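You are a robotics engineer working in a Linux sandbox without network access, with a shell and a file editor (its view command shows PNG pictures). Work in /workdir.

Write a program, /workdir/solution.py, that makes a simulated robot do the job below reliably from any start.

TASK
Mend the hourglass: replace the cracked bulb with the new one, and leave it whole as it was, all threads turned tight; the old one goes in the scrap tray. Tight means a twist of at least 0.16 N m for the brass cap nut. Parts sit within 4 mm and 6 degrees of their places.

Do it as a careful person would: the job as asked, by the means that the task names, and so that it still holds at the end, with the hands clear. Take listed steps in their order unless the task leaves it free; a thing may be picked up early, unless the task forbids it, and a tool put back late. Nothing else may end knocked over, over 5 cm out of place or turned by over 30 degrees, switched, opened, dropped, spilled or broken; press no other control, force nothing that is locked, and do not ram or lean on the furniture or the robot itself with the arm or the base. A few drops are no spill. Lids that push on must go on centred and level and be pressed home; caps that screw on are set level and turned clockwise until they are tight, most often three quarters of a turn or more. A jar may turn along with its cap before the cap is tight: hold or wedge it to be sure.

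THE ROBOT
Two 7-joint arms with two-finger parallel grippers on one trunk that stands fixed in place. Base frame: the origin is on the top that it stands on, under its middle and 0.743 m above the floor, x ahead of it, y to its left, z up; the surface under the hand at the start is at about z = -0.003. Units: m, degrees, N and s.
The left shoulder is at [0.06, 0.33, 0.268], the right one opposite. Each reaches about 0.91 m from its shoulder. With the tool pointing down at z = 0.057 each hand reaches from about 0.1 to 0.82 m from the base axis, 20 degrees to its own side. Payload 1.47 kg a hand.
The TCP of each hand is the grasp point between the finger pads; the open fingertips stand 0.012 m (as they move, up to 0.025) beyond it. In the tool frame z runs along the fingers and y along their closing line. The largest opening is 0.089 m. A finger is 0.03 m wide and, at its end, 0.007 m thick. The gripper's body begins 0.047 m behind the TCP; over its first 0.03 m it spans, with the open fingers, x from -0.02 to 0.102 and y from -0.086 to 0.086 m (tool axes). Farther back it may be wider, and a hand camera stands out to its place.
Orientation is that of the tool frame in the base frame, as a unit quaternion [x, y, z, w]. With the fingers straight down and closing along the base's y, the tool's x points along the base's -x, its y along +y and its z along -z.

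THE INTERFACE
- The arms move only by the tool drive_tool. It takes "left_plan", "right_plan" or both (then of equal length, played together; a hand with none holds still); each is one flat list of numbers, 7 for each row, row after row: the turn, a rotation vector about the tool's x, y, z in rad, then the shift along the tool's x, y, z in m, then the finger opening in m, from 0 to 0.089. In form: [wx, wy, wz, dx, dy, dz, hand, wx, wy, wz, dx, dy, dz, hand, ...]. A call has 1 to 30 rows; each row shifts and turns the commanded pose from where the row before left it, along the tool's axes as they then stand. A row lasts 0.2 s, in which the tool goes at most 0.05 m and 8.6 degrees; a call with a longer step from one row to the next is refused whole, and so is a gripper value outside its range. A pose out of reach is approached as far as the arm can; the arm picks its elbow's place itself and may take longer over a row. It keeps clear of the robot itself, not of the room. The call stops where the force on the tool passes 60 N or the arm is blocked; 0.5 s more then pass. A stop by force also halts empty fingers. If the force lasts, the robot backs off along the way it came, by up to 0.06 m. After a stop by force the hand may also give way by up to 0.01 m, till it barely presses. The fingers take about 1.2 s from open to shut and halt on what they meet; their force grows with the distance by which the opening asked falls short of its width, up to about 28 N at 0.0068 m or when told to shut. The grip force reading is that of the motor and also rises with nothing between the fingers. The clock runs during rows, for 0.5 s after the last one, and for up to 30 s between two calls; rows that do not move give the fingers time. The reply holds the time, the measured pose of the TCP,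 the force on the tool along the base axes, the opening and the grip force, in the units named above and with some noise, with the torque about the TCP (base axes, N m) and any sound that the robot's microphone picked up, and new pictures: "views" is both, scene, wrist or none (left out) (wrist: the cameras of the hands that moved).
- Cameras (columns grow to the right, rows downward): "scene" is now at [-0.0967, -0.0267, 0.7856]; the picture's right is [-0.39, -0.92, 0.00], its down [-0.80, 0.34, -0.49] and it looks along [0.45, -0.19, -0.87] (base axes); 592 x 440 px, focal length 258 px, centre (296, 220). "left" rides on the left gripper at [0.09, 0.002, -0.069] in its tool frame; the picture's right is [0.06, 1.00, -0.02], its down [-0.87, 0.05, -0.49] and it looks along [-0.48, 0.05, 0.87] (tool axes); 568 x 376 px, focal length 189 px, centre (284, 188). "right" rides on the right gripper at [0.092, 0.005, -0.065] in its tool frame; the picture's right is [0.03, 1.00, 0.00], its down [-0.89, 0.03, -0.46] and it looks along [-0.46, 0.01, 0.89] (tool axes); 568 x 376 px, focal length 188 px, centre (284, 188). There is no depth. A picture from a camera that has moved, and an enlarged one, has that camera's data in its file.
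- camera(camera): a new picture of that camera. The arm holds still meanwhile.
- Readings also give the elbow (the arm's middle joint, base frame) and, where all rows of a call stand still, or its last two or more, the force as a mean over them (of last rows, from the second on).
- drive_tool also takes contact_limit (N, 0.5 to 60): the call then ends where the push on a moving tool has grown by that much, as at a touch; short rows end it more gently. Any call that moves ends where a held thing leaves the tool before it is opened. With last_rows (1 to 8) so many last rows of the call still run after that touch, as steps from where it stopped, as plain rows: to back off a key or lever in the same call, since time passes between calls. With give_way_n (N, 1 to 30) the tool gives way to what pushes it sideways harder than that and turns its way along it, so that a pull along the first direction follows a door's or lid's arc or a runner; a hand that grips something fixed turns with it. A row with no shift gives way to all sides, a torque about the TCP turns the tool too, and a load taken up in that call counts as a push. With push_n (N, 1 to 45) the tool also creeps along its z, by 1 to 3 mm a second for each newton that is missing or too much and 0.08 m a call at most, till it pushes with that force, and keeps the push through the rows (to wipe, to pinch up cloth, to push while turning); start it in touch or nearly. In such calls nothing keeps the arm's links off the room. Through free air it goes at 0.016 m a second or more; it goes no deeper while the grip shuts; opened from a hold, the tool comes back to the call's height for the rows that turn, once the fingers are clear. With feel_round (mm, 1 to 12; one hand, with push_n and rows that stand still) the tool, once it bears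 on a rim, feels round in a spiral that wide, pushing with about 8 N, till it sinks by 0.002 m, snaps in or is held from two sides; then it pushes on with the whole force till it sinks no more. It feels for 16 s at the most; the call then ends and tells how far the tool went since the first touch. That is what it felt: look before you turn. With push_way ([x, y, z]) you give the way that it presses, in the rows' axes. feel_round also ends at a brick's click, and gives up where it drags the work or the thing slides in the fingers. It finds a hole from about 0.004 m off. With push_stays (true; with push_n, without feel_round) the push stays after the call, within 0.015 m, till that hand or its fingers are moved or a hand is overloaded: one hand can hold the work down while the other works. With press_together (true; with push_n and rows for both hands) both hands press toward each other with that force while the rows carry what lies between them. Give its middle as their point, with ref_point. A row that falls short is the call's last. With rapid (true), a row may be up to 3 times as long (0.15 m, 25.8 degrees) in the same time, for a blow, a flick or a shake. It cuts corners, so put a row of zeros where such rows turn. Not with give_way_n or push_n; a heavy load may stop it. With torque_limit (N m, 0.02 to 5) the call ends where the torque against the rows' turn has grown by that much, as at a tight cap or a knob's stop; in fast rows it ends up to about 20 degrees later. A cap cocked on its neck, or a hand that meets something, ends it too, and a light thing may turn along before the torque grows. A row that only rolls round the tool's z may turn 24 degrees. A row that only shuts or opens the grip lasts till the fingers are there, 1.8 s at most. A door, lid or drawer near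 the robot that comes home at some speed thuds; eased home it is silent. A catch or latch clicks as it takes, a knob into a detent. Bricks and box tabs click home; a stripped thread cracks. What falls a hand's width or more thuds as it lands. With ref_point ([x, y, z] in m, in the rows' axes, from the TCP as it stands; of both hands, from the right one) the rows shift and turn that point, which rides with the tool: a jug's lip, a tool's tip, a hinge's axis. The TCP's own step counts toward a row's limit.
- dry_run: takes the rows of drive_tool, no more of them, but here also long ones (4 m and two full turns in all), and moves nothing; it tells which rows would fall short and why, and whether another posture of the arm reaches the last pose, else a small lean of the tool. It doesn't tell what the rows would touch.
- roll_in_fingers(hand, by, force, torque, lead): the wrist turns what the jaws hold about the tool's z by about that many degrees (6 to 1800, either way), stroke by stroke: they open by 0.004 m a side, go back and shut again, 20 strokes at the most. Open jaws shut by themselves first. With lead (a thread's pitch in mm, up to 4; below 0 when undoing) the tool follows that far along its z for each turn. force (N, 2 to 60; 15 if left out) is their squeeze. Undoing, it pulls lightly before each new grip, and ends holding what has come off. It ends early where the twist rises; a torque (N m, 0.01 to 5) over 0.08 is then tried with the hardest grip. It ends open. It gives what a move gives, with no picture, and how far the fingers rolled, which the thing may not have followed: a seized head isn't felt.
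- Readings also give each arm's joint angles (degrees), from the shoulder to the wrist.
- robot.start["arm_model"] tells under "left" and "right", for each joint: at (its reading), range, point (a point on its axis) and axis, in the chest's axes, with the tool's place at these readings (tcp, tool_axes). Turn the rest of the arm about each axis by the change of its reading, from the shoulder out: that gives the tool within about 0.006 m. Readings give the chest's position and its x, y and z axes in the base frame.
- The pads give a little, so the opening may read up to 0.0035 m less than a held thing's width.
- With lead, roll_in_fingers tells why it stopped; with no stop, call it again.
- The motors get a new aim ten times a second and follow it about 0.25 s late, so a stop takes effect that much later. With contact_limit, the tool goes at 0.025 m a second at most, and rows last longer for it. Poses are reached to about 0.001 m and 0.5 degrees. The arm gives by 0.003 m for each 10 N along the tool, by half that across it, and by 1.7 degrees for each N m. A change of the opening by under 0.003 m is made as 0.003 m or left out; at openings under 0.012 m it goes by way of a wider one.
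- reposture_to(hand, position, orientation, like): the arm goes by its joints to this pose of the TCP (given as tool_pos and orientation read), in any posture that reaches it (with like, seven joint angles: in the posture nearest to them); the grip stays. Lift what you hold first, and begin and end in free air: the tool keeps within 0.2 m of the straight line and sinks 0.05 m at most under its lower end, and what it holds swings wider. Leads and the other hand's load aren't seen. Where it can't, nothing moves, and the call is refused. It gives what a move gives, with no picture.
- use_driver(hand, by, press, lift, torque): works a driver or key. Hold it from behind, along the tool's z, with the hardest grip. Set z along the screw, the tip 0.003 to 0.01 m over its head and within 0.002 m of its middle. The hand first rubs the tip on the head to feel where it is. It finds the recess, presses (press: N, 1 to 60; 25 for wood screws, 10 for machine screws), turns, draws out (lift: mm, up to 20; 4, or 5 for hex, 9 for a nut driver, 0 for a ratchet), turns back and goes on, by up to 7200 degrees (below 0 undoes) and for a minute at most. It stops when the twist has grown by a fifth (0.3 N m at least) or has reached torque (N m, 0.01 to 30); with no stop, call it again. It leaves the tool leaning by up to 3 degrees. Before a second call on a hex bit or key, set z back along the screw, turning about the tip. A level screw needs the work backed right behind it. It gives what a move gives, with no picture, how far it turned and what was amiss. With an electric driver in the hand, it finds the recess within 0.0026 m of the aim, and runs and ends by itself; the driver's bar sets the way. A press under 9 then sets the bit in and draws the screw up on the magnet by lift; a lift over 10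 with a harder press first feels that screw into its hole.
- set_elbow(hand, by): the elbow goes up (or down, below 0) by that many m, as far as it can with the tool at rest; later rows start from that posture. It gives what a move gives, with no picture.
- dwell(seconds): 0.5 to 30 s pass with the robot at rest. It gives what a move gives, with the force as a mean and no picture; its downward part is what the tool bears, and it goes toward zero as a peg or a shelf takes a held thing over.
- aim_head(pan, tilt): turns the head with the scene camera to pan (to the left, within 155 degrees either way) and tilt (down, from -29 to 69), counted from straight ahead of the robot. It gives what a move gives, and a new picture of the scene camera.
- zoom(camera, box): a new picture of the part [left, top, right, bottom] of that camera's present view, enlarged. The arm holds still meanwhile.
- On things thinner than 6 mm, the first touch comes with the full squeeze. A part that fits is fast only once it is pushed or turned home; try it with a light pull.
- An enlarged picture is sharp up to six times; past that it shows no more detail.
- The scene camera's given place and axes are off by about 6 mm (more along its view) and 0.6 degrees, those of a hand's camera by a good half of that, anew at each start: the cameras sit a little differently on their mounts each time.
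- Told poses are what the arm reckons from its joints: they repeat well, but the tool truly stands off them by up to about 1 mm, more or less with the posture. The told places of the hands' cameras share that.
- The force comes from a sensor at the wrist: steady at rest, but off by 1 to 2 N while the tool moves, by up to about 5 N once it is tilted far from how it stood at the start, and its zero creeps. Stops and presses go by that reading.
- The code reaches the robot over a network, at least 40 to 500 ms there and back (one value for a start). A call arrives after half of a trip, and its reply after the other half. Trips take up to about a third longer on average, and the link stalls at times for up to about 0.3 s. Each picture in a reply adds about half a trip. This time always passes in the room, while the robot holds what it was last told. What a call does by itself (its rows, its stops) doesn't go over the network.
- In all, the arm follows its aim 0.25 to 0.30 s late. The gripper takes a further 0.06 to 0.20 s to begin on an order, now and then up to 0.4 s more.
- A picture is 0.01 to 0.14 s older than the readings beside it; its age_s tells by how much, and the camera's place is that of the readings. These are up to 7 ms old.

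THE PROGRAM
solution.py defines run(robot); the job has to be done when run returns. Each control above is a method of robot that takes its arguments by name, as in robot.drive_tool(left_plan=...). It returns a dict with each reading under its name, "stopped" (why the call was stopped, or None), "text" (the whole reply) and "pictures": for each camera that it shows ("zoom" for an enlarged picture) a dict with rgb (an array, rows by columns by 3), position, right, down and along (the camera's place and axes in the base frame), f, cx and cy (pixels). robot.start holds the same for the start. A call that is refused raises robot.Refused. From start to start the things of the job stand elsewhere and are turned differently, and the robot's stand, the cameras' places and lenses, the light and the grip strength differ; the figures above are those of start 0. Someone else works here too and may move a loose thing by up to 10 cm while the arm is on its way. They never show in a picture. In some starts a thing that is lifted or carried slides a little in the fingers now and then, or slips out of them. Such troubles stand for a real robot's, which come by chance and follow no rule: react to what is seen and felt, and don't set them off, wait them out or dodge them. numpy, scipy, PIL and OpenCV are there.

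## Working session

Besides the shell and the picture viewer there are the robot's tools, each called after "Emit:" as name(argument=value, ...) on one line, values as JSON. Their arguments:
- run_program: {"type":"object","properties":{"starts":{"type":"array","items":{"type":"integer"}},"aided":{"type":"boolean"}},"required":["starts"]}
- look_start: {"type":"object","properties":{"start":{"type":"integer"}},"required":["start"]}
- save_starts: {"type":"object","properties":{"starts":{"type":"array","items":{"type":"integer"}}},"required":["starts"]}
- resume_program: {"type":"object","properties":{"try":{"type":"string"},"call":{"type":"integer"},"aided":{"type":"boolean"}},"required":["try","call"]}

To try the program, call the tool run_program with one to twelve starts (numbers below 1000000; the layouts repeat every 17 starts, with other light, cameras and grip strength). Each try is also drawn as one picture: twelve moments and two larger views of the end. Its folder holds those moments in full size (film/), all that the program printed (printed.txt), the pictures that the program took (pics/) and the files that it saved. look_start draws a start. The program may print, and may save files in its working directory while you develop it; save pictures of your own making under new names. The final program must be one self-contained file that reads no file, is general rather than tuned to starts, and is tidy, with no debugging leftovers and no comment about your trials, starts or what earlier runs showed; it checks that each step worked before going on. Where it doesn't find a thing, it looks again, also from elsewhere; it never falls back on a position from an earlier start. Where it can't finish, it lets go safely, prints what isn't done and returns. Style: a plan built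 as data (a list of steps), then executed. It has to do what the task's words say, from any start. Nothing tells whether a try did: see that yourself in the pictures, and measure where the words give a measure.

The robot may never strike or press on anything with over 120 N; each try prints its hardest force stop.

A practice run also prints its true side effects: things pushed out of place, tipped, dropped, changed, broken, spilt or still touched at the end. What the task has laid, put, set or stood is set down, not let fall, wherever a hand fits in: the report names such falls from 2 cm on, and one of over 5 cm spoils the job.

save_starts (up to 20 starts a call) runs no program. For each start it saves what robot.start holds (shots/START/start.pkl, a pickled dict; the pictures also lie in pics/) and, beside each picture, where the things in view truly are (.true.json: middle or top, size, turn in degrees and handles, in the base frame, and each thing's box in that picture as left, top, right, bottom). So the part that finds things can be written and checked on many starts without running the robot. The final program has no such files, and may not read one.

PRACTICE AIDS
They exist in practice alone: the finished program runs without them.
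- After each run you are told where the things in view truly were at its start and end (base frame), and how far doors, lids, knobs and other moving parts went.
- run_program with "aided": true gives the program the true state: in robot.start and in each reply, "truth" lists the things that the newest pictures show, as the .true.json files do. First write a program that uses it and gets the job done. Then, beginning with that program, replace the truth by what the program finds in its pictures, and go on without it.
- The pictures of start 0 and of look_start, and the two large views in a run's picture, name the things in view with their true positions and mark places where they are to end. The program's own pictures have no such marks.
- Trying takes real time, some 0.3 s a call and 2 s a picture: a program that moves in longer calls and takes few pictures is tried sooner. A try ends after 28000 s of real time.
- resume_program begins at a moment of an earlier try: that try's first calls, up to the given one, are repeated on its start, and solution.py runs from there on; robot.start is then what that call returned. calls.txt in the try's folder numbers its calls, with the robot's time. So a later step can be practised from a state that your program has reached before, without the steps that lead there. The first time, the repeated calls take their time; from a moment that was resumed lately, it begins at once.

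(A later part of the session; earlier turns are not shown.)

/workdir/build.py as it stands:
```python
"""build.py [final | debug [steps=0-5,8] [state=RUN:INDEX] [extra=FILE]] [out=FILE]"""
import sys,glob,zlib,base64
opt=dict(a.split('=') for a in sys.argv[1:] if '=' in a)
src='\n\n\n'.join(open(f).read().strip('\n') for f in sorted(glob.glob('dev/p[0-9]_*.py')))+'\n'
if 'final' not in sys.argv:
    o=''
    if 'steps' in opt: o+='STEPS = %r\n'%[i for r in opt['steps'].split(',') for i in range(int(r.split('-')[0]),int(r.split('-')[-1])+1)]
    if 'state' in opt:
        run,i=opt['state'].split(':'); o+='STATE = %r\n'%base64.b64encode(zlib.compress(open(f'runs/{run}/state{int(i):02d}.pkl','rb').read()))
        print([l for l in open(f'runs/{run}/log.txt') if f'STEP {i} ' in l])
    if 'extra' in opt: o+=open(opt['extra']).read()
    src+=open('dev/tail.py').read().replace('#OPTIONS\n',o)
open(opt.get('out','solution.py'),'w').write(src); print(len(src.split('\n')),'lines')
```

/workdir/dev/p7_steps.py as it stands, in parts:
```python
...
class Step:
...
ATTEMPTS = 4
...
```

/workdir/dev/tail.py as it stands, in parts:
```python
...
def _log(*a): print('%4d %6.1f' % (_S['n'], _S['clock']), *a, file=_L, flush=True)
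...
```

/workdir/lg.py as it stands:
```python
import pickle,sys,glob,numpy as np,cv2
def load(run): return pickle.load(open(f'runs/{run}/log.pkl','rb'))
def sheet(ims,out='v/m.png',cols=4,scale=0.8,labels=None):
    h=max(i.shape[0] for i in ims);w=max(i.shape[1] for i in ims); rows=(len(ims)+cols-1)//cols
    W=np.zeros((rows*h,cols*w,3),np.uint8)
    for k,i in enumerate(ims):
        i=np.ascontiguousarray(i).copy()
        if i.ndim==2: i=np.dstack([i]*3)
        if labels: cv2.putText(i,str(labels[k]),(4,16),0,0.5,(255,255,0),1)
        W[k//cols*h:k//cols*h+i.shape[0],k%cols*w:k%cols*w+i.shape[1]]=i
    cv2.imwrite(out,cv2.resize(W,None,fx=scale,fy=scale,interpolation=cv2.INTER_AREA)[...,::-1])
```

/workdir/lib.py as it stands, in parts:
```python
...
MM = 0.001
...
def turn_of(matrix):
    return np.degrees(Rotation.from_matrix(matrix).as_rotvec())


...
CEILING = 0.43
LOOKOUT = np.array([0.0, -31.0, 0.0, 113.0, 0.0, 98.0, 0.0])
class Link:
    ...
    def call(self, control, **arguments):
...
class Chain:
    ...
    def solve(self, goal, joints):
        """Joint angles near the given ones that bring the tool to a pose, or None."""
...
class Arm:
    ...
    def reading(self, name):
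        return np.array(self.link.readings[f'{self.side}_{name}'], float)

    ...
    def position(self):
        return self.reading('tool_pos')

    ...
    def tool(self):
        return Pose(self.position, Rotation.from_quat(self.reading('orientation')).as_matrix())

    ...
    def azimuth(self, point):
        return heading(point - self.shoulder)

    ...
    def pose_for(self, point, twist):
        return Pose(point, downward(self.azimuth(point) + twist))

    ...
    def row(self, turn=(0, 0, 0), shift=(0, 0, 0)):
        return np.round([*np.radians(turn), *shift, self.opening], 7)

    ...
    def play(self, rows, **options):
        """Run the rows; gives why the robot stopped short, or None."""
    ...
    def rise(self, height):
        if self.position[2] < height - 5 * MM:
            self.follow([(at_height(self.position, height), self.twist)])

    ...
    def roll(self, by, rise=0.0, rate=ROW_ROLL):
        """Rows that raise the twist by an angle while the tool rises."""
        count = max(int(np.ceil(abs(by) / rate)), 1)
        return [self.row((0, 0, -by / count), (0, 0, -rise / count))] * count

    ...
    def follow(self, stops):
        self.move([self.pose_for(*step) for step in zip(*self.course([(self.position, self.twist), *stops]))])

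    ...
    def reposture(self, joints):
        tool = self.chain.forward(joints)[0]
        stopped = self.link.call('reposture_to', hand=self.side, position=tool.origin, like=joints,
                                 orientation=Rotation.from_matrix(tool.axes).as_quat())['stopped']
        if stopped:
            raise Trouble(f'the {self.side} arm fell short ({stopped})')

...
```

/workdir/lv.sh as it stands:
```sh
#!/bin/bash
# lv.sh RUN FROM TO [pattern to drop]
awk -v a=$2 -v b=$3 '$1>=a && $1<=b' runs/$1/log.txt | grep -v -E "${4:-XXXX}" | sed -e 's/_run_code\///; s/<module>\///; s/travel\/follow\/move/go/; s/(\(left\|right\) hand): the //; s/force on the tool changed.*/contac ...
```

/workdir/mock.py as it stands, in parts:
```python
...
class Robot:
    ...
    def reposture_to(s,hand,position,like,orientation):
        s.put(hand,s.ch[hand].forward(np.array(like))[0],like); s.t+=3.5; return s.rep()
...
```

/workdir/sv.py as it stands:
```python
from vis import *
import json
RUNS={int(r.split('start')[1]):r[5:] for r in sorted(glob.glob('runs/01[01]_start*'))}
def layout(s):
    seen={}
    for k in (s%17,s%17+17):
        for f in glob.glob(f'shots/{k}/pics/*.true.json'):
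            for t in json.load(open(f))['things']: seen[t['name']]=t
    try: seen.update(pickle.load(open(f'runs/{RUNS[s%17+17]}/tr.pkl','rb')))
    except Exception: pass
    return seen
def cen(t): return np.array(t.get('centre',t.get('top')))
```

```bash
cd /workdir && W=190 ./lv.sh 012_start9 348 405 'XXXX'; ls runs/012_start9 runs/012_start9/film; python sv.py 9 2>&1 | head -30
```

```text
 348 770.7 fit match first cap nut .51 [ .1387 .077 -.0069] y-104.0 t0.0 s0.936 moved [-1.4 2.5 -2. ] err [-.3 -. 1.1] yaw -35.0 tilt 0
 349 773.2 . l go 4 [.139 .0763 .0423] tw72 F [-.6,-.8,0.0] T .0 w .0312 q [17,-30,68,166,50,38,38]
 350 774.2 . l reach_for/settle/move 1 [.1391 .0777 .0424] tw72 F [-.7,-.5,0.1] T .0 w .0312 q [18,-31,67,167,51,37,37]
 351 775.2 . l reach_for/settle/move 1 [.1391 .0761 .0423] tw72 F [-.9,-.5,0.0] T .01 w .0312 q [17,-30,68,166,50,38,37]
 352 777.5 . l pick/reach_for/creep 6 [.1384 .0767 .0215] tw72 F [-1.2,-.7,0.2] T .01 w .0312 q [18,-17,65,168,40,25,44]
 353 778.8 . l reach_for/settle/move 1 [.1387 .0777 .0215] tw72 F [-1.0,-.5,0.2] T .01 w .0312 q [24,-16,59,169,36,23,48]
 354 779.9 . l reach_for/settle/move 1 [.1386 .076 .0218] tw72 F [-.9,-.4,0.0] T .0 w .0312 q [23,-16,60,168,35,24,49]
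 355 781.7 . l start_nut/pick/close_on 2 [.1386 .0761 .0217] tw72 F [-1.0,-.3,-.2] T .0 w .0188 q [23,-16,60,168,35,24,49]
 356 784.1 . l start_nut/pick/creep 8 [.1385 .0761 .0424] tw72 F [-.6,-.6,-.2] T .0 w .0188 q [27,-23,55,168,38,32,46]
 357 787.8 . l go 14 [ .2277 -.1074 .1957] tw151 F [-1.0,-.4,-.3] T .0 w .0188 q [-5,7,76,120,-8,58,157]
 358 788.8 . l lower/settle/move 1 [ .2278 -.1073 .1966] tw152 F [-.8,-.7,-.6] T .0 w .0188 q [-5,6,76,120,-7,58,158]
 359 789.8 . l lower/settle/move 1 [ .2278 -.1083 .1965] tw152 F [-.8,-.7,-.5] T .0 w .0188 q [-5,7,76,120,-8,58,158]
 360 791.4 . l start_nut/lower/creep 13 [ .2286 -.1078 .191 ] tw152 F [1.4,-1.0,-3.2] T .02 w .0188 q [-4,7,75,121,-9,57,159] STOP in row 4 contact
 361 792.9 . l start_nut/lower/creep 9 [ .2283 -.108 .191 ] tw152 F [.0,-.2,0.2] T .01 w .0188 q [-4,8,75,121,-9,58,159] STOP in row 4 contact
 362 794.4 . l go 3 [ .2282 -.1081 .1961] tw152 F [-1.0,-.5,-.5] T .0 w .0188 q [-4,7,75,120,-8,59,158]
 363 795.4 . l lower/settle/move 1 [ .2292 -.1083 .1961] tw152 F [-1.0,-.7,-.3] T .0 w .0188 q [-4,7,75,120,-8,58,158]
 364 796.4 . l lower/settle/move 1 [ .229 -.1073 .1958] tw152 F [-.9,-.7,-.3] T .0 w .0188 q [-5,6,76,120,-8,58,157]
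 365 798.1 . l start_nut/lower/creep 12 [ .2296 -.1073 .1923] tw152 F [-1.4,1.1,-.1] T .01 w .0188 q [-4,7,75,121,-9,58,158] STOP in row 4 contact
 366 799.5 . l start_nut/lower/creep 10 [ .2292 -.1071 .191 ] tw152 F [-.7,-.2,0.5] T .01 w .0188 q [-4,7,75,121,-9,58,158] STOP in row 3 contact
 367 801.0 . l go 3 [ .2275 -.1063 .1966] tw152 F [-1.1,-.8,-.4] T .01 w .0188 q [-5,5,76,121,-6,58,156]
 368 802.0 . l lower/settle/move 1 [ .2293 -.1061 .1953] tw152 F [-.9,-.5,-.5] T .01 w .0188 q [-4,6,75,120,-8,58,158]
 369 803.0 . l lower/settle/move 1 [ .228 -.1062 .1963] tw152 F [-1.2,-.2,-.4] T .0 w .0188 q [-6,5,76,121,-6,58,156]
 370 804.8 . l start_nut/lower/creep 13 [ .2286 -.1065 .1926] tw152 F [-2.2,1.3,-.8] T .0 w .0184 q [-5,6,75,121,-7,57,157] STOP in row 5 contact
 371 806.4 . l start_nut/lower/creep 10 [ .2287 -.1065 .1906] tw151 F [-1.0,-.4,-.2] T .01 w .0184 q [-4,6,75,121,-7,57,157] STOP in row 4 contact
 372 807.8 . l start_nut/lower/creep 9 [ .2286 -.1067 .1906] tw152 F [-1.3,-.5,0.0] T .01 w .0184 q [-4,6,75,121,-7,57,157] STOP in row 2 contact
 373 809.2 . l go 3 [ .2262 -.1059 .1961] tw152 F [-.8,-.5,-.1] T .01 w .0184 q [-4,6,75,121,-6,58,157]
 374 810.2 . l lower/settle/move 1 [ .2264 -.107 .1964] tw152 F [-1.0,-.3,-.6] T .01 w .0184 q [-5,5,76,121,-6,58,156]
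 375 811.3 . l lower/settle/move 1 [ .2275 -.1055 .196 ] tw152 F [-1.1,-.5,-.6] T .0 w .0184 q [-4,6,75,120,-7,58,157]
 376 813.1 . l start_nut/lower/creep 12 [ .2283 -.1062 .191 ] tw152 F [1.1,-2.1,-2.4] T .02 w .0184 q [-3,7,74,121,-8,58,158] STOP in row 5 contact
 377 814.5 . l start_nut/lower/creep 9 [ .2284 -.1062 .1909] tw152 F [.5,-.7,-.3] T .01 w .0184 q [-3,7,74,121,-8,58,158] STOP in row 3 contact
 378 815.9 . l go 3 [ .2251 -.1078 .1964] tw152 F [.1,-1.2,-6.1] T .0 w .0188 q [-5,5,76,121,-6,58,156]
 379 816.9 . l lower/settle/move 1 [ .2257 -.1073 .1957] tw152 F [-1.0,-.8,-.8] T .0 w .0188 q [-4,6,75,120,-7,58,158]
 380 818.0 . l lower/settle/move 1 [ .2255 -.1073 .1967] tw152 F [-.8,-.4,-.6] T .01 w .0188 q [-4,6,75,120,-7,58,157]
 381 819.8 . l start_nut/lower/creep 13 [ .2261 -.1083 .1922] tw152 F [-.7,-.4,0.0] T .01 w .0188 q [-3,7,75,120,-8,58,158] STOP in row 5 contact
 382 821.1 . l start_nut/lower/creep 10 [ .2261 -.1083 .1922] tw152 F [-.9,-.4,0.4] T .0 w .0188 q [-3,7,74,120,-8,58,158] STOP in row 3 contact
 383 822.5 . l go 3 [ .2266 -.1087 .1963] tw152 F [-1.1,-.4,-.3] T .01 w .0184 q [-4,6,75,120,-7,58,157]
 384 823.5 . l lower/settle/move 1 [ .2265 -.1084 .1956] tw152 F [-1.3,-.6,-.7] T .01 w .0184 q [-3,7,74,120,-8,59,158]
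 385 824.5 . l lower/settle/move 1 [ .2268 -.1093 .1965] tw152 F [-1.2,-1.0,-.7] T .01 w .0184 q [-4,7,75,120,-7,58,157]
 386 826.5 . l start_nut/lower/creep 13 [ .2265 -.1098 .1924] tw152 F [-1.3,-.4,0.3] T .01 w .0184 q [-3,8,74,120,-8,58,158] STOP in row 6 contact
 387 827.7 . l start_nut/lower/creep 10 [ .2266 -.11 .1924] tw152 F [-1.5,-.6,0.3] T .01 w .0184 q [-3,8,74,120,-9,58,158] STOP in row 2 contact
 388 829.2 . l go 3 [ .2282 -.1084 .1958] tw152 F [-.9,-.3,-.8] T .01 w .0184 q [-3,7,74,120,-8,58,158]
 389 830.2 . l lower/settle/move 1 [ .2286 -.1093 .197 ] tw152 F [-1.1,-.9,-.8] T .0 w .0184 q [-3,7,74,120,-8,58,158]
 390 831.2 . l lower/settle/move 1 [ .228 -.1083 .1952] tw152 F [-1.1,-.8,-.6] T .01 w .0184 q [-4,7,74,120,-8,58,157]
 391 833.0 . l start_nut/lower/creep 12 [ .228 -.1092 .1926] tw152 F [-1.2,-.4,-.1] T .01 w .0184 q [-3,8,74,120,-8,58,158] STOP in row 5 contact
 392 834.2 . l start_nut/lower/creep 10 [ .228 -.1093 .1925] tw152 F [-1.3,-.4,0.1] T .0 w .0184 q [-2,8,74,120,-9,58,158] STOP in row 2 contact
 392 834.2 TROUBLE the first cap nut does not take the thread
 393 836.5 . l recover/creep 7 [ .2284 -.1088 .2129] tw152 F [-1.2,-1.0,-.2] T -.01 w .0184 q [-5,4,75,118,-4,61,155]
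 394 840.6 . l go 15 [.1405 .0745 .0413] tw56 F [-1.1,-.7,-.1] T .01 w .0184 q [42,-17,37,169,23,27,40]
 395 841.6 . l lower/settle/move 1 [.1394 .0738 .0421] tw56 F [-.8,-1.0,-.9] T .01 w .0184 q [42,-18,37,169,23,27,41]
 396 842.6 . l lower/settle/move 1 [.1395 .0748 .041 ] tw56 F [-1.2,-.7,-.8] T -.01 w .0184 q [42,-18,37,169,23,27,40]
 397 846.4 . l set_down/lower/creep 19 [.1399 .0737 .0241] tw56 F [-1.1,-.5,-.1] T .0 w .0184 q [40,-12,39,169,21,22,42] STOP in row 15 contact
 398 847.7 . l set_down/lower/creep 7 [.14 .0745 .0242] tw56 F [-.7,-.5,-.4] T .0 w .0184 q [40,-12,39,169,21,22,42] STOP in row 3 contact
 399 849.3 . l lay_aside/set_down/let_go 2 [.14 .0745 .0242] tw56 F [-.7,-.6,-.3] T .0 w .0316 q [40,-12,39,169,21,22,42]
 400 850.3 . l rise/follow/move 1 [.1398 .0748 .0507] tw56 F [-.7,-.7,0.1] T .0 w .0316 q [43,-20,36,169,24,30,39]
 401 852.5 . l rise/follow/move 6 [.1403 .0737 .2698] tw56 F [-1.0,-.9,-.2] T .0 w .0316 q [43,-46,22,145,16,80,39]
 402 854.5 . l go 6 [ .1775 -.1108 .2482] tw88 F [-1.2,-.5,0.2] T .0 w .0496 q [27,-4,47,117,3,66,85]
 404 857.8 . l go 10 [ .1778 -.1108 .2479] tw-96 F [-.9,-.7,0.0] T .0 w .0496 q [36,-4,38,117,3,66,-98]
 405 857.8 fit match stand .54 [ .1765 -.1031 -.0049] y-3.5 t0.0 s0.936 moved [-1.6 7.6 . ] err [ .5 -.1 3.1] yaw .5 tilt 0
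runs/012_start9:
calls.txt
film
film.png
fits.pkl
log.txt
pics
printed.txt
solution.py
state00.pkl
state01.pkl
state02.pkl
state03.pkl
state04.pkl
state05.pkl
state06.pkl
state07.pkl
state08.pkl
state09.pkl
state10.pkl
state11.pkl
state12.pkl
state13.pkl

runs/012_start9/film:
00_0s.png
01_34s.png
02_68s.png
03_129s.png
04_189s.png
05_269s.png
06_376s.png
07_524s.png
08_682s.png
09_846s.png
10_989s.png
11_1104s.png
```

```bash
cd /workdir && cat runs/012_start8/printed.txt | cut -c1-400; grep -n -E "SOUND|TROUBLE|heard" runs/012_start8/log.txt | cut -c1-330 | head; n=$(grep -m1 TROUBLE runs/012_start8/log.txt | awk '{print $1}'); W=230 ./lv.sh 012_start8 $((n-5)) $((n+1)); cat sv.py; cat shots/9/pics/*scene*.true.json 2>/dev/null | head -c 1500; ls shots/9 shots/9/*
```

```text
T339 the second cap nut slipped out of the fingers
T412 the second cap nut does not take the thread
T453 the fingers lost the second cap nut
T462 the fingers lost the second cap nut
Stopped, because the fingers lost the second cap nut. Not done: screw on the second cap nut; screw on the third cap nut; hold the stand; tighten the first cap nut; tighten the second cap nut; tighten the third cap nut; let go of the stand; put the hourglass back in its place; take the hands away.
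329: 339  655.6   . l travel/follow/move 16 [ 0.2718 -0.1339  0.223 ] tw9 F [0.2, 0.3, -0.2] T 0.0 w 0.0 q [4, 19, 69, 108, -20, 67, 24] {'heard': 'thud'} STOP in row 7 (left hand): the held thing left the tool; the commanded pose is now the measured one
330: 339  655.6 SOUND ['heard: thud']
331: 339  655.6 TROUBLE the second cap nut slipped out of the fingers
401: 412  782.3 TROUBLE the second cap nut does not take the thread
441: 453  856.3 TROUBLE the fingers lost the second cap nut
450: 462  873.1 TROUBLE the fingers lost the second cap nut
 334 647.5 . l reach_for/settle/move 1 [ .2898 -.1782 .0404] tw0 F [.1,0.7,-.4] T .0 w .0316 q [23,44,50,104,-43,52,27]
 335 648.3 . l reach_for/settle/move 1 [ .289 -.1791 .0405] tw0 F [.1,0.4,-.5] T .0 w .0316 q [23,44,50,105,-43,52,27]
 336 650.1 . l pick/reach_for/creep 6 [ .289 -.1791 .0192] tw0 F [.2,0.4,-.2] T .0 w .0316 q [24,46,48,105,-45,50,28]
 337 651.7 . l start_nut/pick/close_on 2 [ .2888 -.1791 .0191] tw0 F [.1,0.5,-.2] T .0 w .0192 q [24,46,48,105,-45,49,28]
 338 653.7 . l start_nut/pick/creep 7 [ .2891 -.1798 .0406] tw0 F [.5,0.6,-.9] T .0 w .0192 q [23,44,50,105,-42,51,27]
 339 655.6 . l go 16 [ .2718 -.1339 .223 ] tw9 F [.2,0.3,-.2] T .0 w .0 q [4,19,69,108,-20,67,24] {'heard': 'thud'} STOP in row 7 held thing left the tool; the commanded pose is now the measured one
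 339 655.6 SOUND ['heard: thud']
 339 655.6 TROUBLE the second cap nut slipped out of the fingers
 340 656.9 . l recover/let_go 2 [ .2721 -.1342 .223 ] tw9 F [.3,0.5,-.3] T .01 w .0127 q [4,20,69,107,-20,67,24]
from vis import *
import json
RUNS={int(r.split('start')[1]):r[5:] for r in sorted(glob.glob('runs/01[01]_start*'))}
def layout(s):
    seen={}
    for k in (s%17,s%17+17):
        for f in glob.glob(f'shots/{k}/pics/*.true.json'):
            for t in json.load(open(f))['things']: seen[t['name']]=t
    try: seen.update(pickle.load(open(f'runs/{RUNS[s%17+17]}/tr.pkl','rb')))
    except Exception: pass
    return seen
def cen(t): return np.array(t.get('centre',t.get('top')))
{"time_s": 0.0, "things": [{"name": "hourglass stand", "centre": [0.188, -0.239, 0.076], "size": [0.129, 0.129, 0.169], "yaw": -87.0, "tilt": 0, "foot_top_z": [-0.008, 0.16], "box": [334, 222, 376, 259]}, {"name": "new bulb", "centre": [0.323, -0.168, 0.056], "size": [0.049, 0.047, 0.129], "yaw": -95.0, "tilt": 0, "foot_top_z": [-0.008, 0.121], "box": [318, 182, 336, 210]}, {"name": "walnut top plate", "centre": [0.188, -0.239, 0.158], "size": [0.129, 0.129, 0.03], "yaw": -87.0, "tilt": 0, "foot_top_z": [0.143, 0.174], "box": [341, 198, 387, 242]}, {"name": "brass cap nut", "centre": [0.238, -0.236, 0.162], "size": [0.019, 0.019, 0.016], "yaw": -87.0, "tilt": 0, "foot_top_z": [0.155, 0.17], "box": [357, 197, 365, 205]}, {"name": "brass cap nut", "centre": [0.161, -0.197, 0.162], "size": [0.019, 0.019, 0.016], "yaw": -87.0, "tilt": 0, "foot_top_z": [0.155, 0.17], "box": [349, 224, 357, 232]}, {"name": "brass cap nut", "centre": [0.166, -0.283, 0.162], "size": [0.019, 0.019, 0.016], "yaw": -87.0, "tilt": 0, "foot_top_z": [0.155, 0.17]}, {"name": "cracked bulb", "centre": [0.188, -0.239, 0.075], "size":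 [0.049, 0.047, 0.129], "yaw": -87.0, "tilt": 0, "foot_top_z": [0.011, 0.14], "box": [350, 237, 360, 243]}, {"name": "scrap", "top": [0.264, 0.217, -0.004], "size": [0.161, 0.112], "yaw": -99.0}, {"name": "aloe plant", "centre": [0.649, -0.503, 0.139], "size": [0.216, 0.158, 0.248], "yaw": -89.0, "tilt": 0, "foot_top_z": [-0.008, 0.287], "box": [384, 52, 448, 134]}, {"name": "corkshots/9/start.pkl

shots/9:
pics
start.pkl

shots/9/pics:
000_left.json
000_left.png
000_left.true.json
000_right.json
000_right.png
000_right.true.json
000_scene.json
000_scene.png
000_scene.true.json
```

```bash
cd /workdir && cat dev/explore9.py | head -60; cat mock.py
```

```text
import numpy as np, cv2, pickle, time
from scipy.spatial.transform import Rotation

def wrap(a): return (np.asarray(a)+180.0)%360.0-180.0
def heading(v): return np.degrees(np.arctan2(v[1],v[0]))
def unit(deg): 
    a=np.radians(deg); return np.stack([np.cos(a),np.sin(a),0*a],-1)
def downward(yaw):
    c,s,_=unit(yaw); return np.array([[c,s,0],[s,-c,0],[0,0,-1.]])
UP=np.array([0,0,1.])
def project(c,P):
    d=np.asarray(P)-c['position']; z=d@c['along']
    return np.stack([c['cx']+c['f']*(d@c['right'])/z,c['cy']+c['f']*(d@c['down'])/z],-1)
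LOG=[]; LOGF=open('log.txt','w')
def log(*a): print(*a,file=LOGF,flush=True)
class Arm:
    def __init__(s,robot,side):
        s.r=robot;s.side=side;s.last=robot.start;s.w=0.089
        s.shoulder=np.array([0.06,0.33 if side=='left' else -0.33,0.268]); s.sg=1 if side=='right' else -1
        c=robot.camera(camera=side)['pictures'][side]
        s.cp=s.R.T@(c['position']-s.p); s.cR=s.R.T@np.array([c['right'],c['down'],c['along']]).T; s.f=c['f']
    @property
    def p(s): return np.array(s.last[s.side+'_tool_pos'])
    @property
    def R(s): return Rotation.from_quat(s.last[s.side+'_orientation']).as_matrix()
    @property
    def yaw(s): return heading(s.R[:,0])
    def az(s,p): return heading(np.array(p)[:2]-s.shoulder[:2])
    @property
    def twist(s): return float(wrap(s.yaw-s.az(s.p)))
    def g(s,k): return s.last.get(s.side+'_'+k)
    def show(s,tag=''):
        log(tag,'t',s.last['clock'],s.p,'tw %.1f'%s.twist,s.R[:2,2].round(3),'F',s.g('mean force') or s.g('force'),'T',s.g('torque'),'w',s.g('width'),s.g('grip_force'),'q',np.round(s.g('joint angles')).astype(int).tolist(),str(s.last['stopped'])[:150],{k:v for k,v in s.last.items() if not k.startswith(('left','right','chest','head','truth','clock','text','pict','stopped','arm_m'))})
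    def call(s,name,**kw):
        s.last=getattr(s.r,name)(**kw)
        if s.last['stopped'] or 'sound' in s.last['text']: s.show('   !')
        return s.last
    def rows(s,rows,**kw):
        for i in range(0,len(rows),30):
            s.call('drive_tool',**{s.side+'_plan':[float(x) for r in rows[i:i+30] for x in r]},**kw)
            if s.last['stopped']: break
        return s.last['stopped']
    def follow(s,poses,still=0,**kw):
        p0,R0=s.p,s.R; rows=[]
        for p,R in poses:
            rows.append([*np.round(Rotation.from_matrix(R0.T@R).as_rotvec(),7),*np.round(R0.T@(p-p0),7),s.w]); p0,R0=p,R
        return s.rows(rows+[[0]*6+[s.w]]*still,**kw)
    def go(s,p=None,tw=None,w=None,step=0.04,yaw=None,**kw):
        p0=s.p; p=p0 if p is None else np.array(p,float); t0=s.twist
        if w is not None: s.w=w
        if tw is None: tw=float(wrap((s.yaw if yaw is None else yaw)-s.az(p)))
        a0,a1=s.az(p0),s.az(p); r0,r1=[np.linalg.norm((q-s.shoulder)[:2]) for q in (p0,p)]
        L=np.sqrt((np.radians(a1-a0)*max(r0,r1))**2+(r1-r0)**2+(p-p0)[2]**2)
        n=int(max(1,np.ceil(L/step),np.ceil(abs(a1-a0)/8)))
        turn=a1+tw-a0-t0; part=np.clip(turn,-8.2*n,8.2*n); poses=[]
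        for f in np.arange(1,n+1)/n:
            q=s.shoulder+unit(a0+(a1-a0)*f)*(r0+(r1-r0)*f); q[2]=p0[2]+(p-p0)[2]*f
            poses.append((q,downward(a0+t0+part*f)))
        m=int(np.ceil(abs(turn-part)/23.9))
        poses+=[(q,downward(a0+t0+part+(turn-part)*(i+1)/m)) for i in range(m)]
import sys,pickle,time,numpy as np,lib
from lib import *
from lg import load
import glob,json
RUNS={int(r.split('start')[1]):r[5:] for r in sorted(glob.glob('runs/01[01]_start*'))}
class Robot:
    class Refused(Exception): pass
    def __init__(s,n):
        s.start=pickle.load(open(f'shots/{n}/start.pkl','rb')); s.r=dict(s.start); s.L=load(RUNS[n]); s.t=0; s.calls=0; s.pics=0
        s.ch={k:Chain(s.r['arm_model'][k],s.r['chest position']) for k in('left','right')}
    def rep(s,**k): s.calls+=1; return {**s.r,'stopped':None,'text':'',**k}
    def pic(s,side):
        tag='s0scene' if side=='scene' else 's1' if s.r[side+'_joint angles'][0]>10 else 's0'; s.pics+=1
        c=[c for c in s.L if c['tag']==tag and (side=='scene' or c['side']==side)][0]
        return c
    def camera(s,camera): return s.rep(pictures={camera:s.pic(camera) if s.calls>1 else s.start['pictures'][camera]})
    def aim_head(s,**k): return s.rep(pictures={'scene':s.pic('scene')})
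    def zoom(s,camera,box):
        assert 0<=box[0]<box[2]<=568 and 0<=box[1]<box[3]<=376,box
        return s.rep(pictures={'zoom':s.pic(camera)})
    def dry_run(s,**k): return s.rep()
    def put(s,side,p,q):
        s.r[side+'_tool_pos']=p.origin; s.r[side+'_orientation']=Rotation.from_matrix(p.axes).as_quat(); s.r[side+'_joint angles']=q
    def reposture_to(s,hand,position,like,orientation):
        s.put(hand,s.ch[hand].forward(np.array(like))[0],like); s.t+=3.5; return s.rep()
    def drive_tool(s,**k):
        side='left' if 'left_plan' in k else 'right'; rows=np.reshape(k[side+'_plan'],(-1,7)); assert 0<len(rows)<=30
        p=Pose(np.array(s.r[side+'_tool_pos']),Rotation.from_quat(s.r[side+'_orientation']).as_matrix()); q=np.array(s.r[side+'_joint angles'])
        for r in rows:
            w=np.degrees(r[:3]); assert np.linalg.norm(r[3:6])<=.05 and 0<=r[6]<=.089,r
            assert np.linalg.norm(w)<8.6 or (abs(w[2])<24 and np.abs(w[:2]).max()<1e-3 and np.abs(r[3:5]).max()<1e-5),(w,r)
            p=p.carrying(Pose(r[3:6],turned(w)))
        if p.tilt>179:
            a=B.worker if B.worker.side==side else B.helper; sg=s.ch[side].spindles[0,2]; q=np.array([sg*a.azimuth(p.origin),0,0,120,0,60,-sg*a.twist_for(p.origin,p.yaw)])
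        q2=s.ch[side].solve(p,q)
        if q2 is None: print('   no IK',p.origin.round(3)); q2=q
        s.put(side,p,q2); s.t+=.8+.2*len(rows)
        if rows[-1,6]>0: s.r[side+'_width']=s.o=rows[-1,6]
        else: s.r[side+'_width']=s.o-.014
        s.r[side+'_force']=[0,0,k.get('push_n',0)]
        if 'torque_limit' in k and CUR[0].rise<=0: return s.rep(stopped='torque')
        return s.rep()
creep0=Arm.creep
def creep(self,h,limit,step):
    f=sys._getframe(1).f_code.co_name; g=sys._getframe(2).f_code.co_name
    if f=='calibrate': creep0(self,h+.014,limit,step); return True
    if f=='lower' and limit==2.5: creep0(self,h+.008,limit,step); return True
    if f=='is_threaded' and (g=='start_nut' or CUR[0].rise<THREAD): return True
    return creep0(self,h,limit,step)
Arm.creep=creep; search0,fit0=lib.search,lib.fit
for n in map(int,sys.argv[1:]):
    R=Robot(n); B=Bench(R); lib.search,lib.fit=search0,fit0; out=[]
    for i,st in enumerate(PLAN):
        CUR=[B.things[st.thing]] if st.thing else []; t0=time.time()
        try: st.action(B,*CUR)
        except Trouble as e: print('   TROUBLE',st,e); break
        if i==0:
            import sv; T=sv.layout(n); h=T['hourglass stand']; out.append('views %d walls %s'%(len(B.overview),(B.fixtures[2:,1]+[5,-5]).round(2))+' err '+str([int(1e3*apart(B.things[k].pose.origin,sv.cen(T[m]))) if m in T and B.things[k].pose else None for k,m in (('stand','hourglass stand'),('new bulb','new bulb'),('scrap tray','scrap'),('cork rest','cork rest'))])+' %.0fs'%(time.time()-t0))
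            B.place_stand(Pose(np.array([*h['centre'][:2],-.003]),turned((h['yaw']+90)*UP),h['size'][0]/.136))
            lib.search=lambda v,o,p,*a,**k:(p,.9); lib.fit=lambda v,o,p,**k:(p,.9)
        if i==1: out.append('%s %s'%(B.worker.side,B.helper.rest[[0,2]]))
        if i==3: out.append('shift %s'%(B.stand.pose.origin-B.home.origin)[:2].round(2))
        if 4<=i<=8: out.append(str(CUR[0].pose.origin[:2].round(2)))
        if st.action is hold_stand: out.append('hold %d %s %.0fs'%(len(hold_poses(B)),B.helper.reading('joint angles').round(),time.time()-t0))
        if i==3 or st.action is hold_stand: B.worker.opening=.033; out.append(str([int(np.ptp(stroke_range(B,k))) for k in B.nuts]))
    print(n%17,*out,'t%.0f calls %d pics %d'%(R.t,R.calls,R.pics))
```

```bash
cd /workdir && cat > dev/x1.py <<'EOF'
def exp(bench):
    arm = bench.worker
    for a in sorted((bench.worker, bench.helper), key=lambda arm: abs(arm.position[1])):
        a.rise(CEILING); a.reposture(LOOKOUT)
    bench.helper.reposture(np.array([60, -20, -60, 100, 0, 100, 0.0]))
    for P, tw in (((0.3, 0.0, 0.33), 70), ((0.33, 0.3, 0.3), -120)):
        P = np.array(P)
        arm.follow([(P, tw)])
        goal = arm.pose_for(P, tw); cmd = np.zeros(3)
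        def show(tag): _log('X', tag, 'cmd', (cmd * 1e3).round(1), 'at', ((arm.position - P) * 1e3).round(1), 'rot', turn_of(arm.tool.axes @ goal.axes.T).round(2))
        show('arrive')
        for k in range(2): bench.link.call('dwell', seconds=0.5); show('dwell')
        arm.play([arm.row()]); show('zero')
        for d in ((0, .7, 0), (0, -.7, 0), (.5, 0, 0), (.5, 0, 0), (-1, 0, 0), (0, 0, .7), (0, 3, 0), (0, -3, 0)):
            d = np.array(d) * MM; cmd = cmd + d
            arm.play([arm.row(shift=d @ goal.axes)]); show('step')
            bench.link.call('dwell', seconds=1.0); show('  dwell')
    for P, tw in (((0.2, -0.1, 0.3), 0), ((0.14, 0.08, 0.3), 100), ((0.3, -0.15, 0.3), -100), ((0.14, 0.08, 0.3), 100), ((0.2, -0.1, 0.3), 0)):
        arm.follow([(np.array(P), tw)])
    _log('X elbow', arm.reading('elbow'))
    r = bench.link.call('set_elbow', hand='left', by=0.15); _log('X elbow', arm.reading('elbow'), r['text'][:300])
    for P, tw in (((0.14, 0.08, 0.3), 100), ((0.3, -0.15, 0.3), -100), ((0.4, 0.3, 0.3), 100), ((0.2, -0.1, 0.3), 0)):
        arm.follow([(np.array(P), tw)])
    sg = arm.chain.spindles[0, 2]
    q = arm.chain.solve(arm.tool, np.array([sg * arm.azimuth(arm.position), 0, 0, 120, 0, 60, -sg * arm.twist])); _log('X', q)
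    arm.reposture(q)
    r = bench.link.call('set_elbow', hand='left', by=0.15); _log('X elbow', arm.reading('elbow'), r['text'][:300])
    for k in range(3):
        arm.play(arm.roll(140)); arm.play(arm.roll(-280)); arm.play(arm.roll(140))
    for P, tw in (((0.4, 0.3, 0.3), 0), ((0.2, -0.1, 0.3), 0), ((0.4, 0.3, 0.3), 0), ((0.2, -0.1, 0.3), 0)):
        arm.follow([(np.array(P), tw)])
PLAN = [Step('exp', exp)]; ATTEMPTS = 1
EOF
python build.py debug extra=dev/x1.py
```

```text
1598 lines
```

Emit:
run_program(starts=[8,9], aided=true)

```text
start 8: the program ran to its end; ended at 130 s after 71 calls; force stops 0; side effects: none; picture: runs/013_start8/film.png
truly, at the start (base frame, m): hourglass stand middle [0.159, -0.041, 0.077], turned -125.0 degrees; new bulb middle [0.103, 0.127, 0.056], turned -158.0 degrees; walnut top plate middle [0.159, -0.041, 0.161], turned -125.0 degrees; brass cap nut middle [0.201, -0.07, 0.165], turned -125.0 degrees; brass cap nut middle [0.163, 0.009, 0.165], turned -125.0 degrees; brass cap nut middle [0.113, -0.063, 0.165], turned -125.0 degrees; cracked bulb middle [0.159, -0.041, 0.076], turned -125.0 degrees; scrap top [0.237, 0.463, -0.005], turned -82.0 degrees; leaflet middle [0.543, 0.359, 0.13], turned -90.0 degrees; cork rest middle [0.235, 0.285, -0.002], turned -62.0 degrees
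truly, at the end (base frame, m): hourglass stand middle [0.159, -0.041, 0.077], turned -125.0 degrees; new bulb middle [0.103, 0.127, 0.056], turned -158.0 degrees; walnut top plate middle [0.159, -0.041, 0.161], turned -125.0 degrees; brass cap nut middle [0.201, -0.07, 0.165], turned -125.0 degrees; brass cap nut middle [0.163, 0.009, 0.165], turned -125.0 degrees; brass cap nut middle [0.113, -0.063, 0.165], turned -125.0 degrees; cracked bulb middle [0.159, -0.041, 0.076], turned -125.0 degrees; scrap top [0.237, 0.463, -0.005], turned -82.0 degrees; aloe plant middle [0.569, -0.25, 0.138], turned -93.0 degrees
The hourglass is mended.

start 9: the program ran to its end; ended at 146 s after 72 calls; force stops 0; side effects: none; picture: runs/013_start9/film.png
truly, at the start (base frame, m): hourglass stand middle [0.188, -0.239, 0.076], turned -87.0 degrees; new bulb middle [0.323, -0.168, 0.056], turned -95.0 degrees; walnut top plate middle [0.188, -0.239, 0.158], turned -87.0 degrees; brass cap nut middle [0.238, -0.236, 0.162], turned -87.0 degrees; brass cap nut middle [0.161, -0.197, 0.162], turned -87.0 degrees; brass cap nut middle [0.166, -0.283, 0.162], turned -87.0 degrees; cracked bulb middle [0.188, -0.239, 0.075], turned -87.0 degrees; scrap top [0.264, 0.217, -0.004], turned -99.0 degrees; aloe plant middle [0.649, -0.503, 0.139], turned -89.0 degrees; cork rest middle [0.319, -0.025, -0.001], turned -134.0 degrees
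truly, at the end (base frame, m): hourglass stand middle [0.188, -0.239, 0.076], turned -87.0 degrees; new bulb middle [0.323, -0.168, 0.056], turned -95.0 degrees; walnut top plate middle [0.188, -0.239, 0.158], turned -87.0 degrees; brass cap nut middle [0.238, -0.236, 0.162], turned -87.0 degrees; brass cap nut middle [0.161, -0.197, 0.162], turned -87.0 degrees; brass cap nut middle [0.166, -0.283, 0.162], turned -87.0 degrees; cracked bulb middle [0.188, -0.239, 0.075], turned -87.0 degrees; scrap top [0.264, 0.217, -0.004], turned -99.0 degrees; cork rest middle [0.319, -0.025, -0.001], turned -134.0 degrees; aloe plant middle [0.649, -0.503, 0.139], turned -89.0 degrees; scrap tray middle [0.264, 0.217, 0.008], turned -99.0 degrees
The hourglass is mended.
```

```bash
cd /workdir && grep ' X ' runs/013_start9/log.txt | sed 's/  */ /g' | cut -c1-200 | cut -d' ' -f5- | awk 'NR<=20 || NR>40 || /step/'; echo; W=150 ./lv.sh 013_start9 49 80 ' X ' | sed 's/F \[.*w .08[0-9]*//'
```

```text
arrive cmd [0. 0. 0.] at [ 1.3 -0. -2. ] rot [0.28 0.5 0.42]
dwell cmd [0. 0. 0.] at [ 1.6 0.4 -1.5] rot [0.05 0.47 0.3 ]
dwell cmd [0. 0. 0.] at [ 1.6 0.4 -1.5] rot [0.05 0.47 0.3 ]
zero cmd [0. 0. 0.] at [ 1.6 0.4 -1.5] rot [0.05 0.47 0.3 ]
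step cmd [0. 0.7 0. ] at [ 1.6 0.4 -1.5] rot [0.05 0.47 0.3 ]
dwell cmd [0. 0.7 0. ] at [ 1.6 0.4 -1.5] rot [0.05 0.47 0.3 ]
step cmd [0. 0. 0.] at [ 1.6 0.4 -1.5] rot [0.05 0.47 0.3 ]
dwell cmd [0. 0. 0.] at [ 1.6 0.4 -1.5] rot [0.05 0.47 0.3 ]
step cmd [0.5 0. 0. ] at [ 2.8 0.2 -1.5] rot [0.05 0.47 0.3 ]
dwell cmd [0.5 0. 0. ] at [ 2.7 0.2 -1.6] rot [0.05 0.47 0.3 ]
step cmd [1. 0. 0.] at [ 2.7 0.2 -1.6] rot [0.05 0.47 0.3 ]
dwell cmd [1. 0. 0.] at [ 2.7 0.2 -1.5] rot [0.05 0.47 0.3 ]
step cmd [0. 0. 0.] at [ 1.6 0.2 -1.8] rot [0.05 0.47 0.3 ]
dwell cmd [0. 0. 0.] at [ 1.6 0.2 -1.8] rot [0.05 0.47 0.3 ]
step cmd [0. 0. 0.7] at [ 1.8 0.5 -0.5] rot [0.05 0.47 0.3 ]
dwell cmd [0. 0. 0.7] at [ 1.8 0.5 -0.6] rot [0.05 0.47 0.3 ]
step cmd [0. 3. 0.7] at [ 2. 2.8 -0.9] rot [0.05 0.47 0.3 ]
dwell cmd [0. 3. 0.7] at [ 1.9 2.7 -0.8] rot [0.05 0.47 0.3 ]
step cmd [0. 0. 0.7] at [ 1.7 0.3 -0.8] rot [0.05 0.47 0.3 ]
dwell cmd [0. 0. 0.7] at [ 1.8 0.5 -0.9] rot [0.05 0.47 0.3 ]
step cmd [0. 0.7 0. ] at [0. 0.6 0.7] rot [-0.1 -0.31 0.3 ]
step cmd [0. 0. 0.] at [-0.1 -0.4 0.6] rot [-0.1 -0.31 0.3 ]
step cmd [0.5 0. 0. ] at [-0.1 -0.4 0.6] rot [-0.1 -0.31 0.3 ]
step cmd [1. 0. 0.] at [ 1. -0.6 0.6] rot [-0.1 -0.31 0.3 ]
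step cmd [0. 0. 0.] at [-0.1 -0.6 0.4] rot [-0.1 -0.31 0.3 ]
step cmd [0. 0. 0.7] at [ 0.1 -0.6 1.3] rot [-0.1 -0.31 0.3 ]
step cmd [0. 3. 0.7] at [-0.5 2.8 1.2] rot [-0.1 -0.31 0.3 ]
step cmd [0. 0. 0.7] at [ 0.4 -1. 1.5] rot [-0.1 -0.31 0.3 ]
elbow [-0.0961 0.199 0.485 ]
elbow [0.0168 0.2851 0.559 ] clock: 88.7
[ 72.077 -5.5293 -0.0344 111.0559 0.1702 74.3609 -0.503 ]
elbow [0.0649 0.306 0.5651] clock: 109.1

 49 77.3 . l exp/follow/move 8 [.1408 .0807 .2995] tw100  q [25,-54,30,140,24,89,72]
 50 80.9 . l exp/follow/move 14 [ .2982 -.1518 .2999] tw-100  q [11,23,66,90,-21,81,-86]
 51 84.6 . l exp/follow/move 14 [.1402 .0797 .3006] tw100  q [-23,-86,39,134,47,120,36]
 52 87.0 . l exp/follow/move 8 [ .1988 -.1004 .2995] tw-1  q [-26,-46,71,108,42,91,-34]
 53 88.7 . l exp 0 [ .1994 -.1007 .3008] tw-0  q [3,-12,63,110,11,76,-10]
 54 91.1 . l exp/follow/move 8 [.1389 .08 .2991] tw101  q [0,-68,39,138,37,102,54]
 55 94.7 . l exp/follow/move 14 [ .2996 -.1503 .2993] tw-100  q [-71,-18,126,90,15,79,-110]
 56 99.9 . l exp/follow/move 21 [.3995 .2996 .2988] tw100  q [-140,31,153,131,-14,78,114]
 57 104.2 . l exp/follow/move 17 [ .1989 -.1 .3014] tw-0  q [-66,7,140,111,-4,75,3]
 58 108.0 . l exp/reposture 0 [ .1984 -.0996 .3007] tw-0  q [67,-6,4,111,1,74,-1]
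 59 109.1 . l exp 0 [ .1985 -.0996 .3005] tw-0  q [67,-6,5,111,1,74,-1]
 60 111.1 . l exp 6 [ .1986 -.0994 .3015] tw140  q [58,-6,13,111,1,74,139]
 61 114.5 . l exp 12 [ .1987 -.0999 .3013] tw-140  q [72,-5,0,111,0,75,-141]
 62 116.5 . l exp 6 [ .1983 -.0996 .3005] tw-0  q [63,-6,9,111,1,74,-1]
 63 118.5 . l exp 6 [ .1993 -.0994 .3011] tw140  q [54,-6,17,111,2,74,138]
 64 121.8 . l exp 12 [ .1986 -.0998 .3008] tw-141  q [61,-5,11,111,1,74,-142]
 65 123.8 . l exp 6 [ .1985 -.0995 .3007] tw-0  q [53,-6,18,111,2,74,-2]
 66 125.8 . l exp 6 [ .1986 -.0997 .3004] tw140  q [44,-6,26,111,3,74,137]
 67 129.0 . l exp 12 [ .1985 -.0997 .3005] tw-140  q [54,-6,17,111,2,75,-142]
 68 131.0 . l exp 6 [ .1981 -.0996 .3008] tw-0  q [54,-6,18,111,2,74,-2]
 69 134.8 . l exp/follow/move 14 [.4009 .2999 .2983] tw0  q [21,-27,-13,130,-6,76,6]
 70 138.4 . l exp/follow/move 14 [ .1991 -.1001 .2966] tw0  q [51,-5,20,111,1,74,-1]
 71 142.0 . l exp/follow/move 14 [.4004 .3004 .2976] tw-0  q [22,-28,-14,131,-6,76,6]
 72 145.7 . l exp/follow/move 14 [ .1996 -.1011 .2972] tw0  q [52,-5,20,111,1,74,-1]
 72 145.7 END real 113
```

```bash
cd /workdir
cat runs/012_start1/printed.txt | cut -c1-200; ./lv.sh 012_start1 30 140 ' \. [lr] ' | cut -c1-150
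```

```text
T90 the first cap nut does not come off
T173 the left arm fell short (stopped in row 15 (left hand): the force on the tool passed its limit at 73 N (the re
T175 the left arm fell short (stopped in row 4 (left hand): the force on the tool passed its limit at 115 N (the re
T177 the left arm fell short (stopped in row 3 (left hand): the force on the tool passed its limit at 70 N (the rea
T179 the left arm fell short (stopped in row 4 (left hand): the force on the tool passed its limit at 76 N (the rea
T181 the left arm fell short (stopped in row 4 (left hand): the force on the tool passed its limit at 104 N (the re
T183 the left arm fell short (stopped in row 4 (left hand): the force on the tool passed its limit at 96 N (the rea
T185 the left arm fell short (stopped in row 4 (left hand): the force on the tool passed its limit at 82 N (the rea
T187 the left arm fell short (stopped in row 4 (left hand): the force on the tool passed its limit at 60 N (the rea
Stopped, because the left arm fell short (stopped in row 4 (left hand): the force on the tool passed its limit at 76 N (the readings are from after the stop); the commanded pose is now the measured on
 30 56.6 fit match stand .66 [ .2341 -.1999 -.0041] y-43.7 t0.0 s0.930 moved [ .1 .1 -1.1] err [-2.9 .1 .9] yaw -.7 tilt 0
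 30 56.6 fit match stand .70 [ .2362 -.1975 -.004 ] y-43.8 t0.0 s0.930 moved [ .2 .5 -1. ] err [-.8 2.5 1. ] yaw -.8 tilt 0
 30 56.6 fit match stand .66 [ .239 -.1995 -.004 ] y-43.8 t0.0 s0.930 moved [ 1. .5 -1. ] err [2. .5 1. ] yaw -.8 tilt 0
 30 56.6 fit match stand .61 [ .2368 -.2023 -.0041] y-43.8 t0.0 s0.930 moved [ .8 -.3 -1.1] err [-.2 -2.3 .9] yaw -.8 tilt 0
 30 56.6 fit calibrate stand .66 [ .2366 -.1998 -.0071] y-43.8 t0.0 s0.941 moved [. . .] err [-.4 .2 -2.1] yaw -.8 tilt 0
 35 67.5 STEP 3 make room to work real 84
 39 73.3 spot new bulb .26 [ .376 -.034 -.0063] s0.94 err [-2. 1. -1.3] yaw 32.0 tilt 0
 53 97.0 fit match stand .64 [ .2666 -.1896 -.0063] y-43.7 t0.0 s0.941 moved [ . .2 -. ] err [-.4 .4 -1.3] yaw -.7 tilt 0
 53 97.0 STEP 4 take off the first cap nut real 137
 57 104.1 fit match stand .65 [ .2667 -.1897 -.0063] y-43.8 t0.0 s0.941 moved [ .1 -.1 -. ] err [-.3 .3 -1.3] yaw -.8 tilt 0
 90 220.6 TROUBLE the first cap nut does not come off
 96 229.2 fit match stand .63 [ .2847 -.1984 -.0065] y-56.3 t0.0 s0.941 moved [18. -8.7 -.2] err [-.3 -.4 -1.5] yaw -.3 tilt 0
 120 292.7 STEP 5 take off the second cap nut real 588
 124 299.3 fit match stand .62 [ .2872 -.2002 -.0066] y-57.9 t0.0 s0.941 moved [ 2.5 -1.8 -.4] err [-.8 -.2 -1.6] yaw .1 tilt 0
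```

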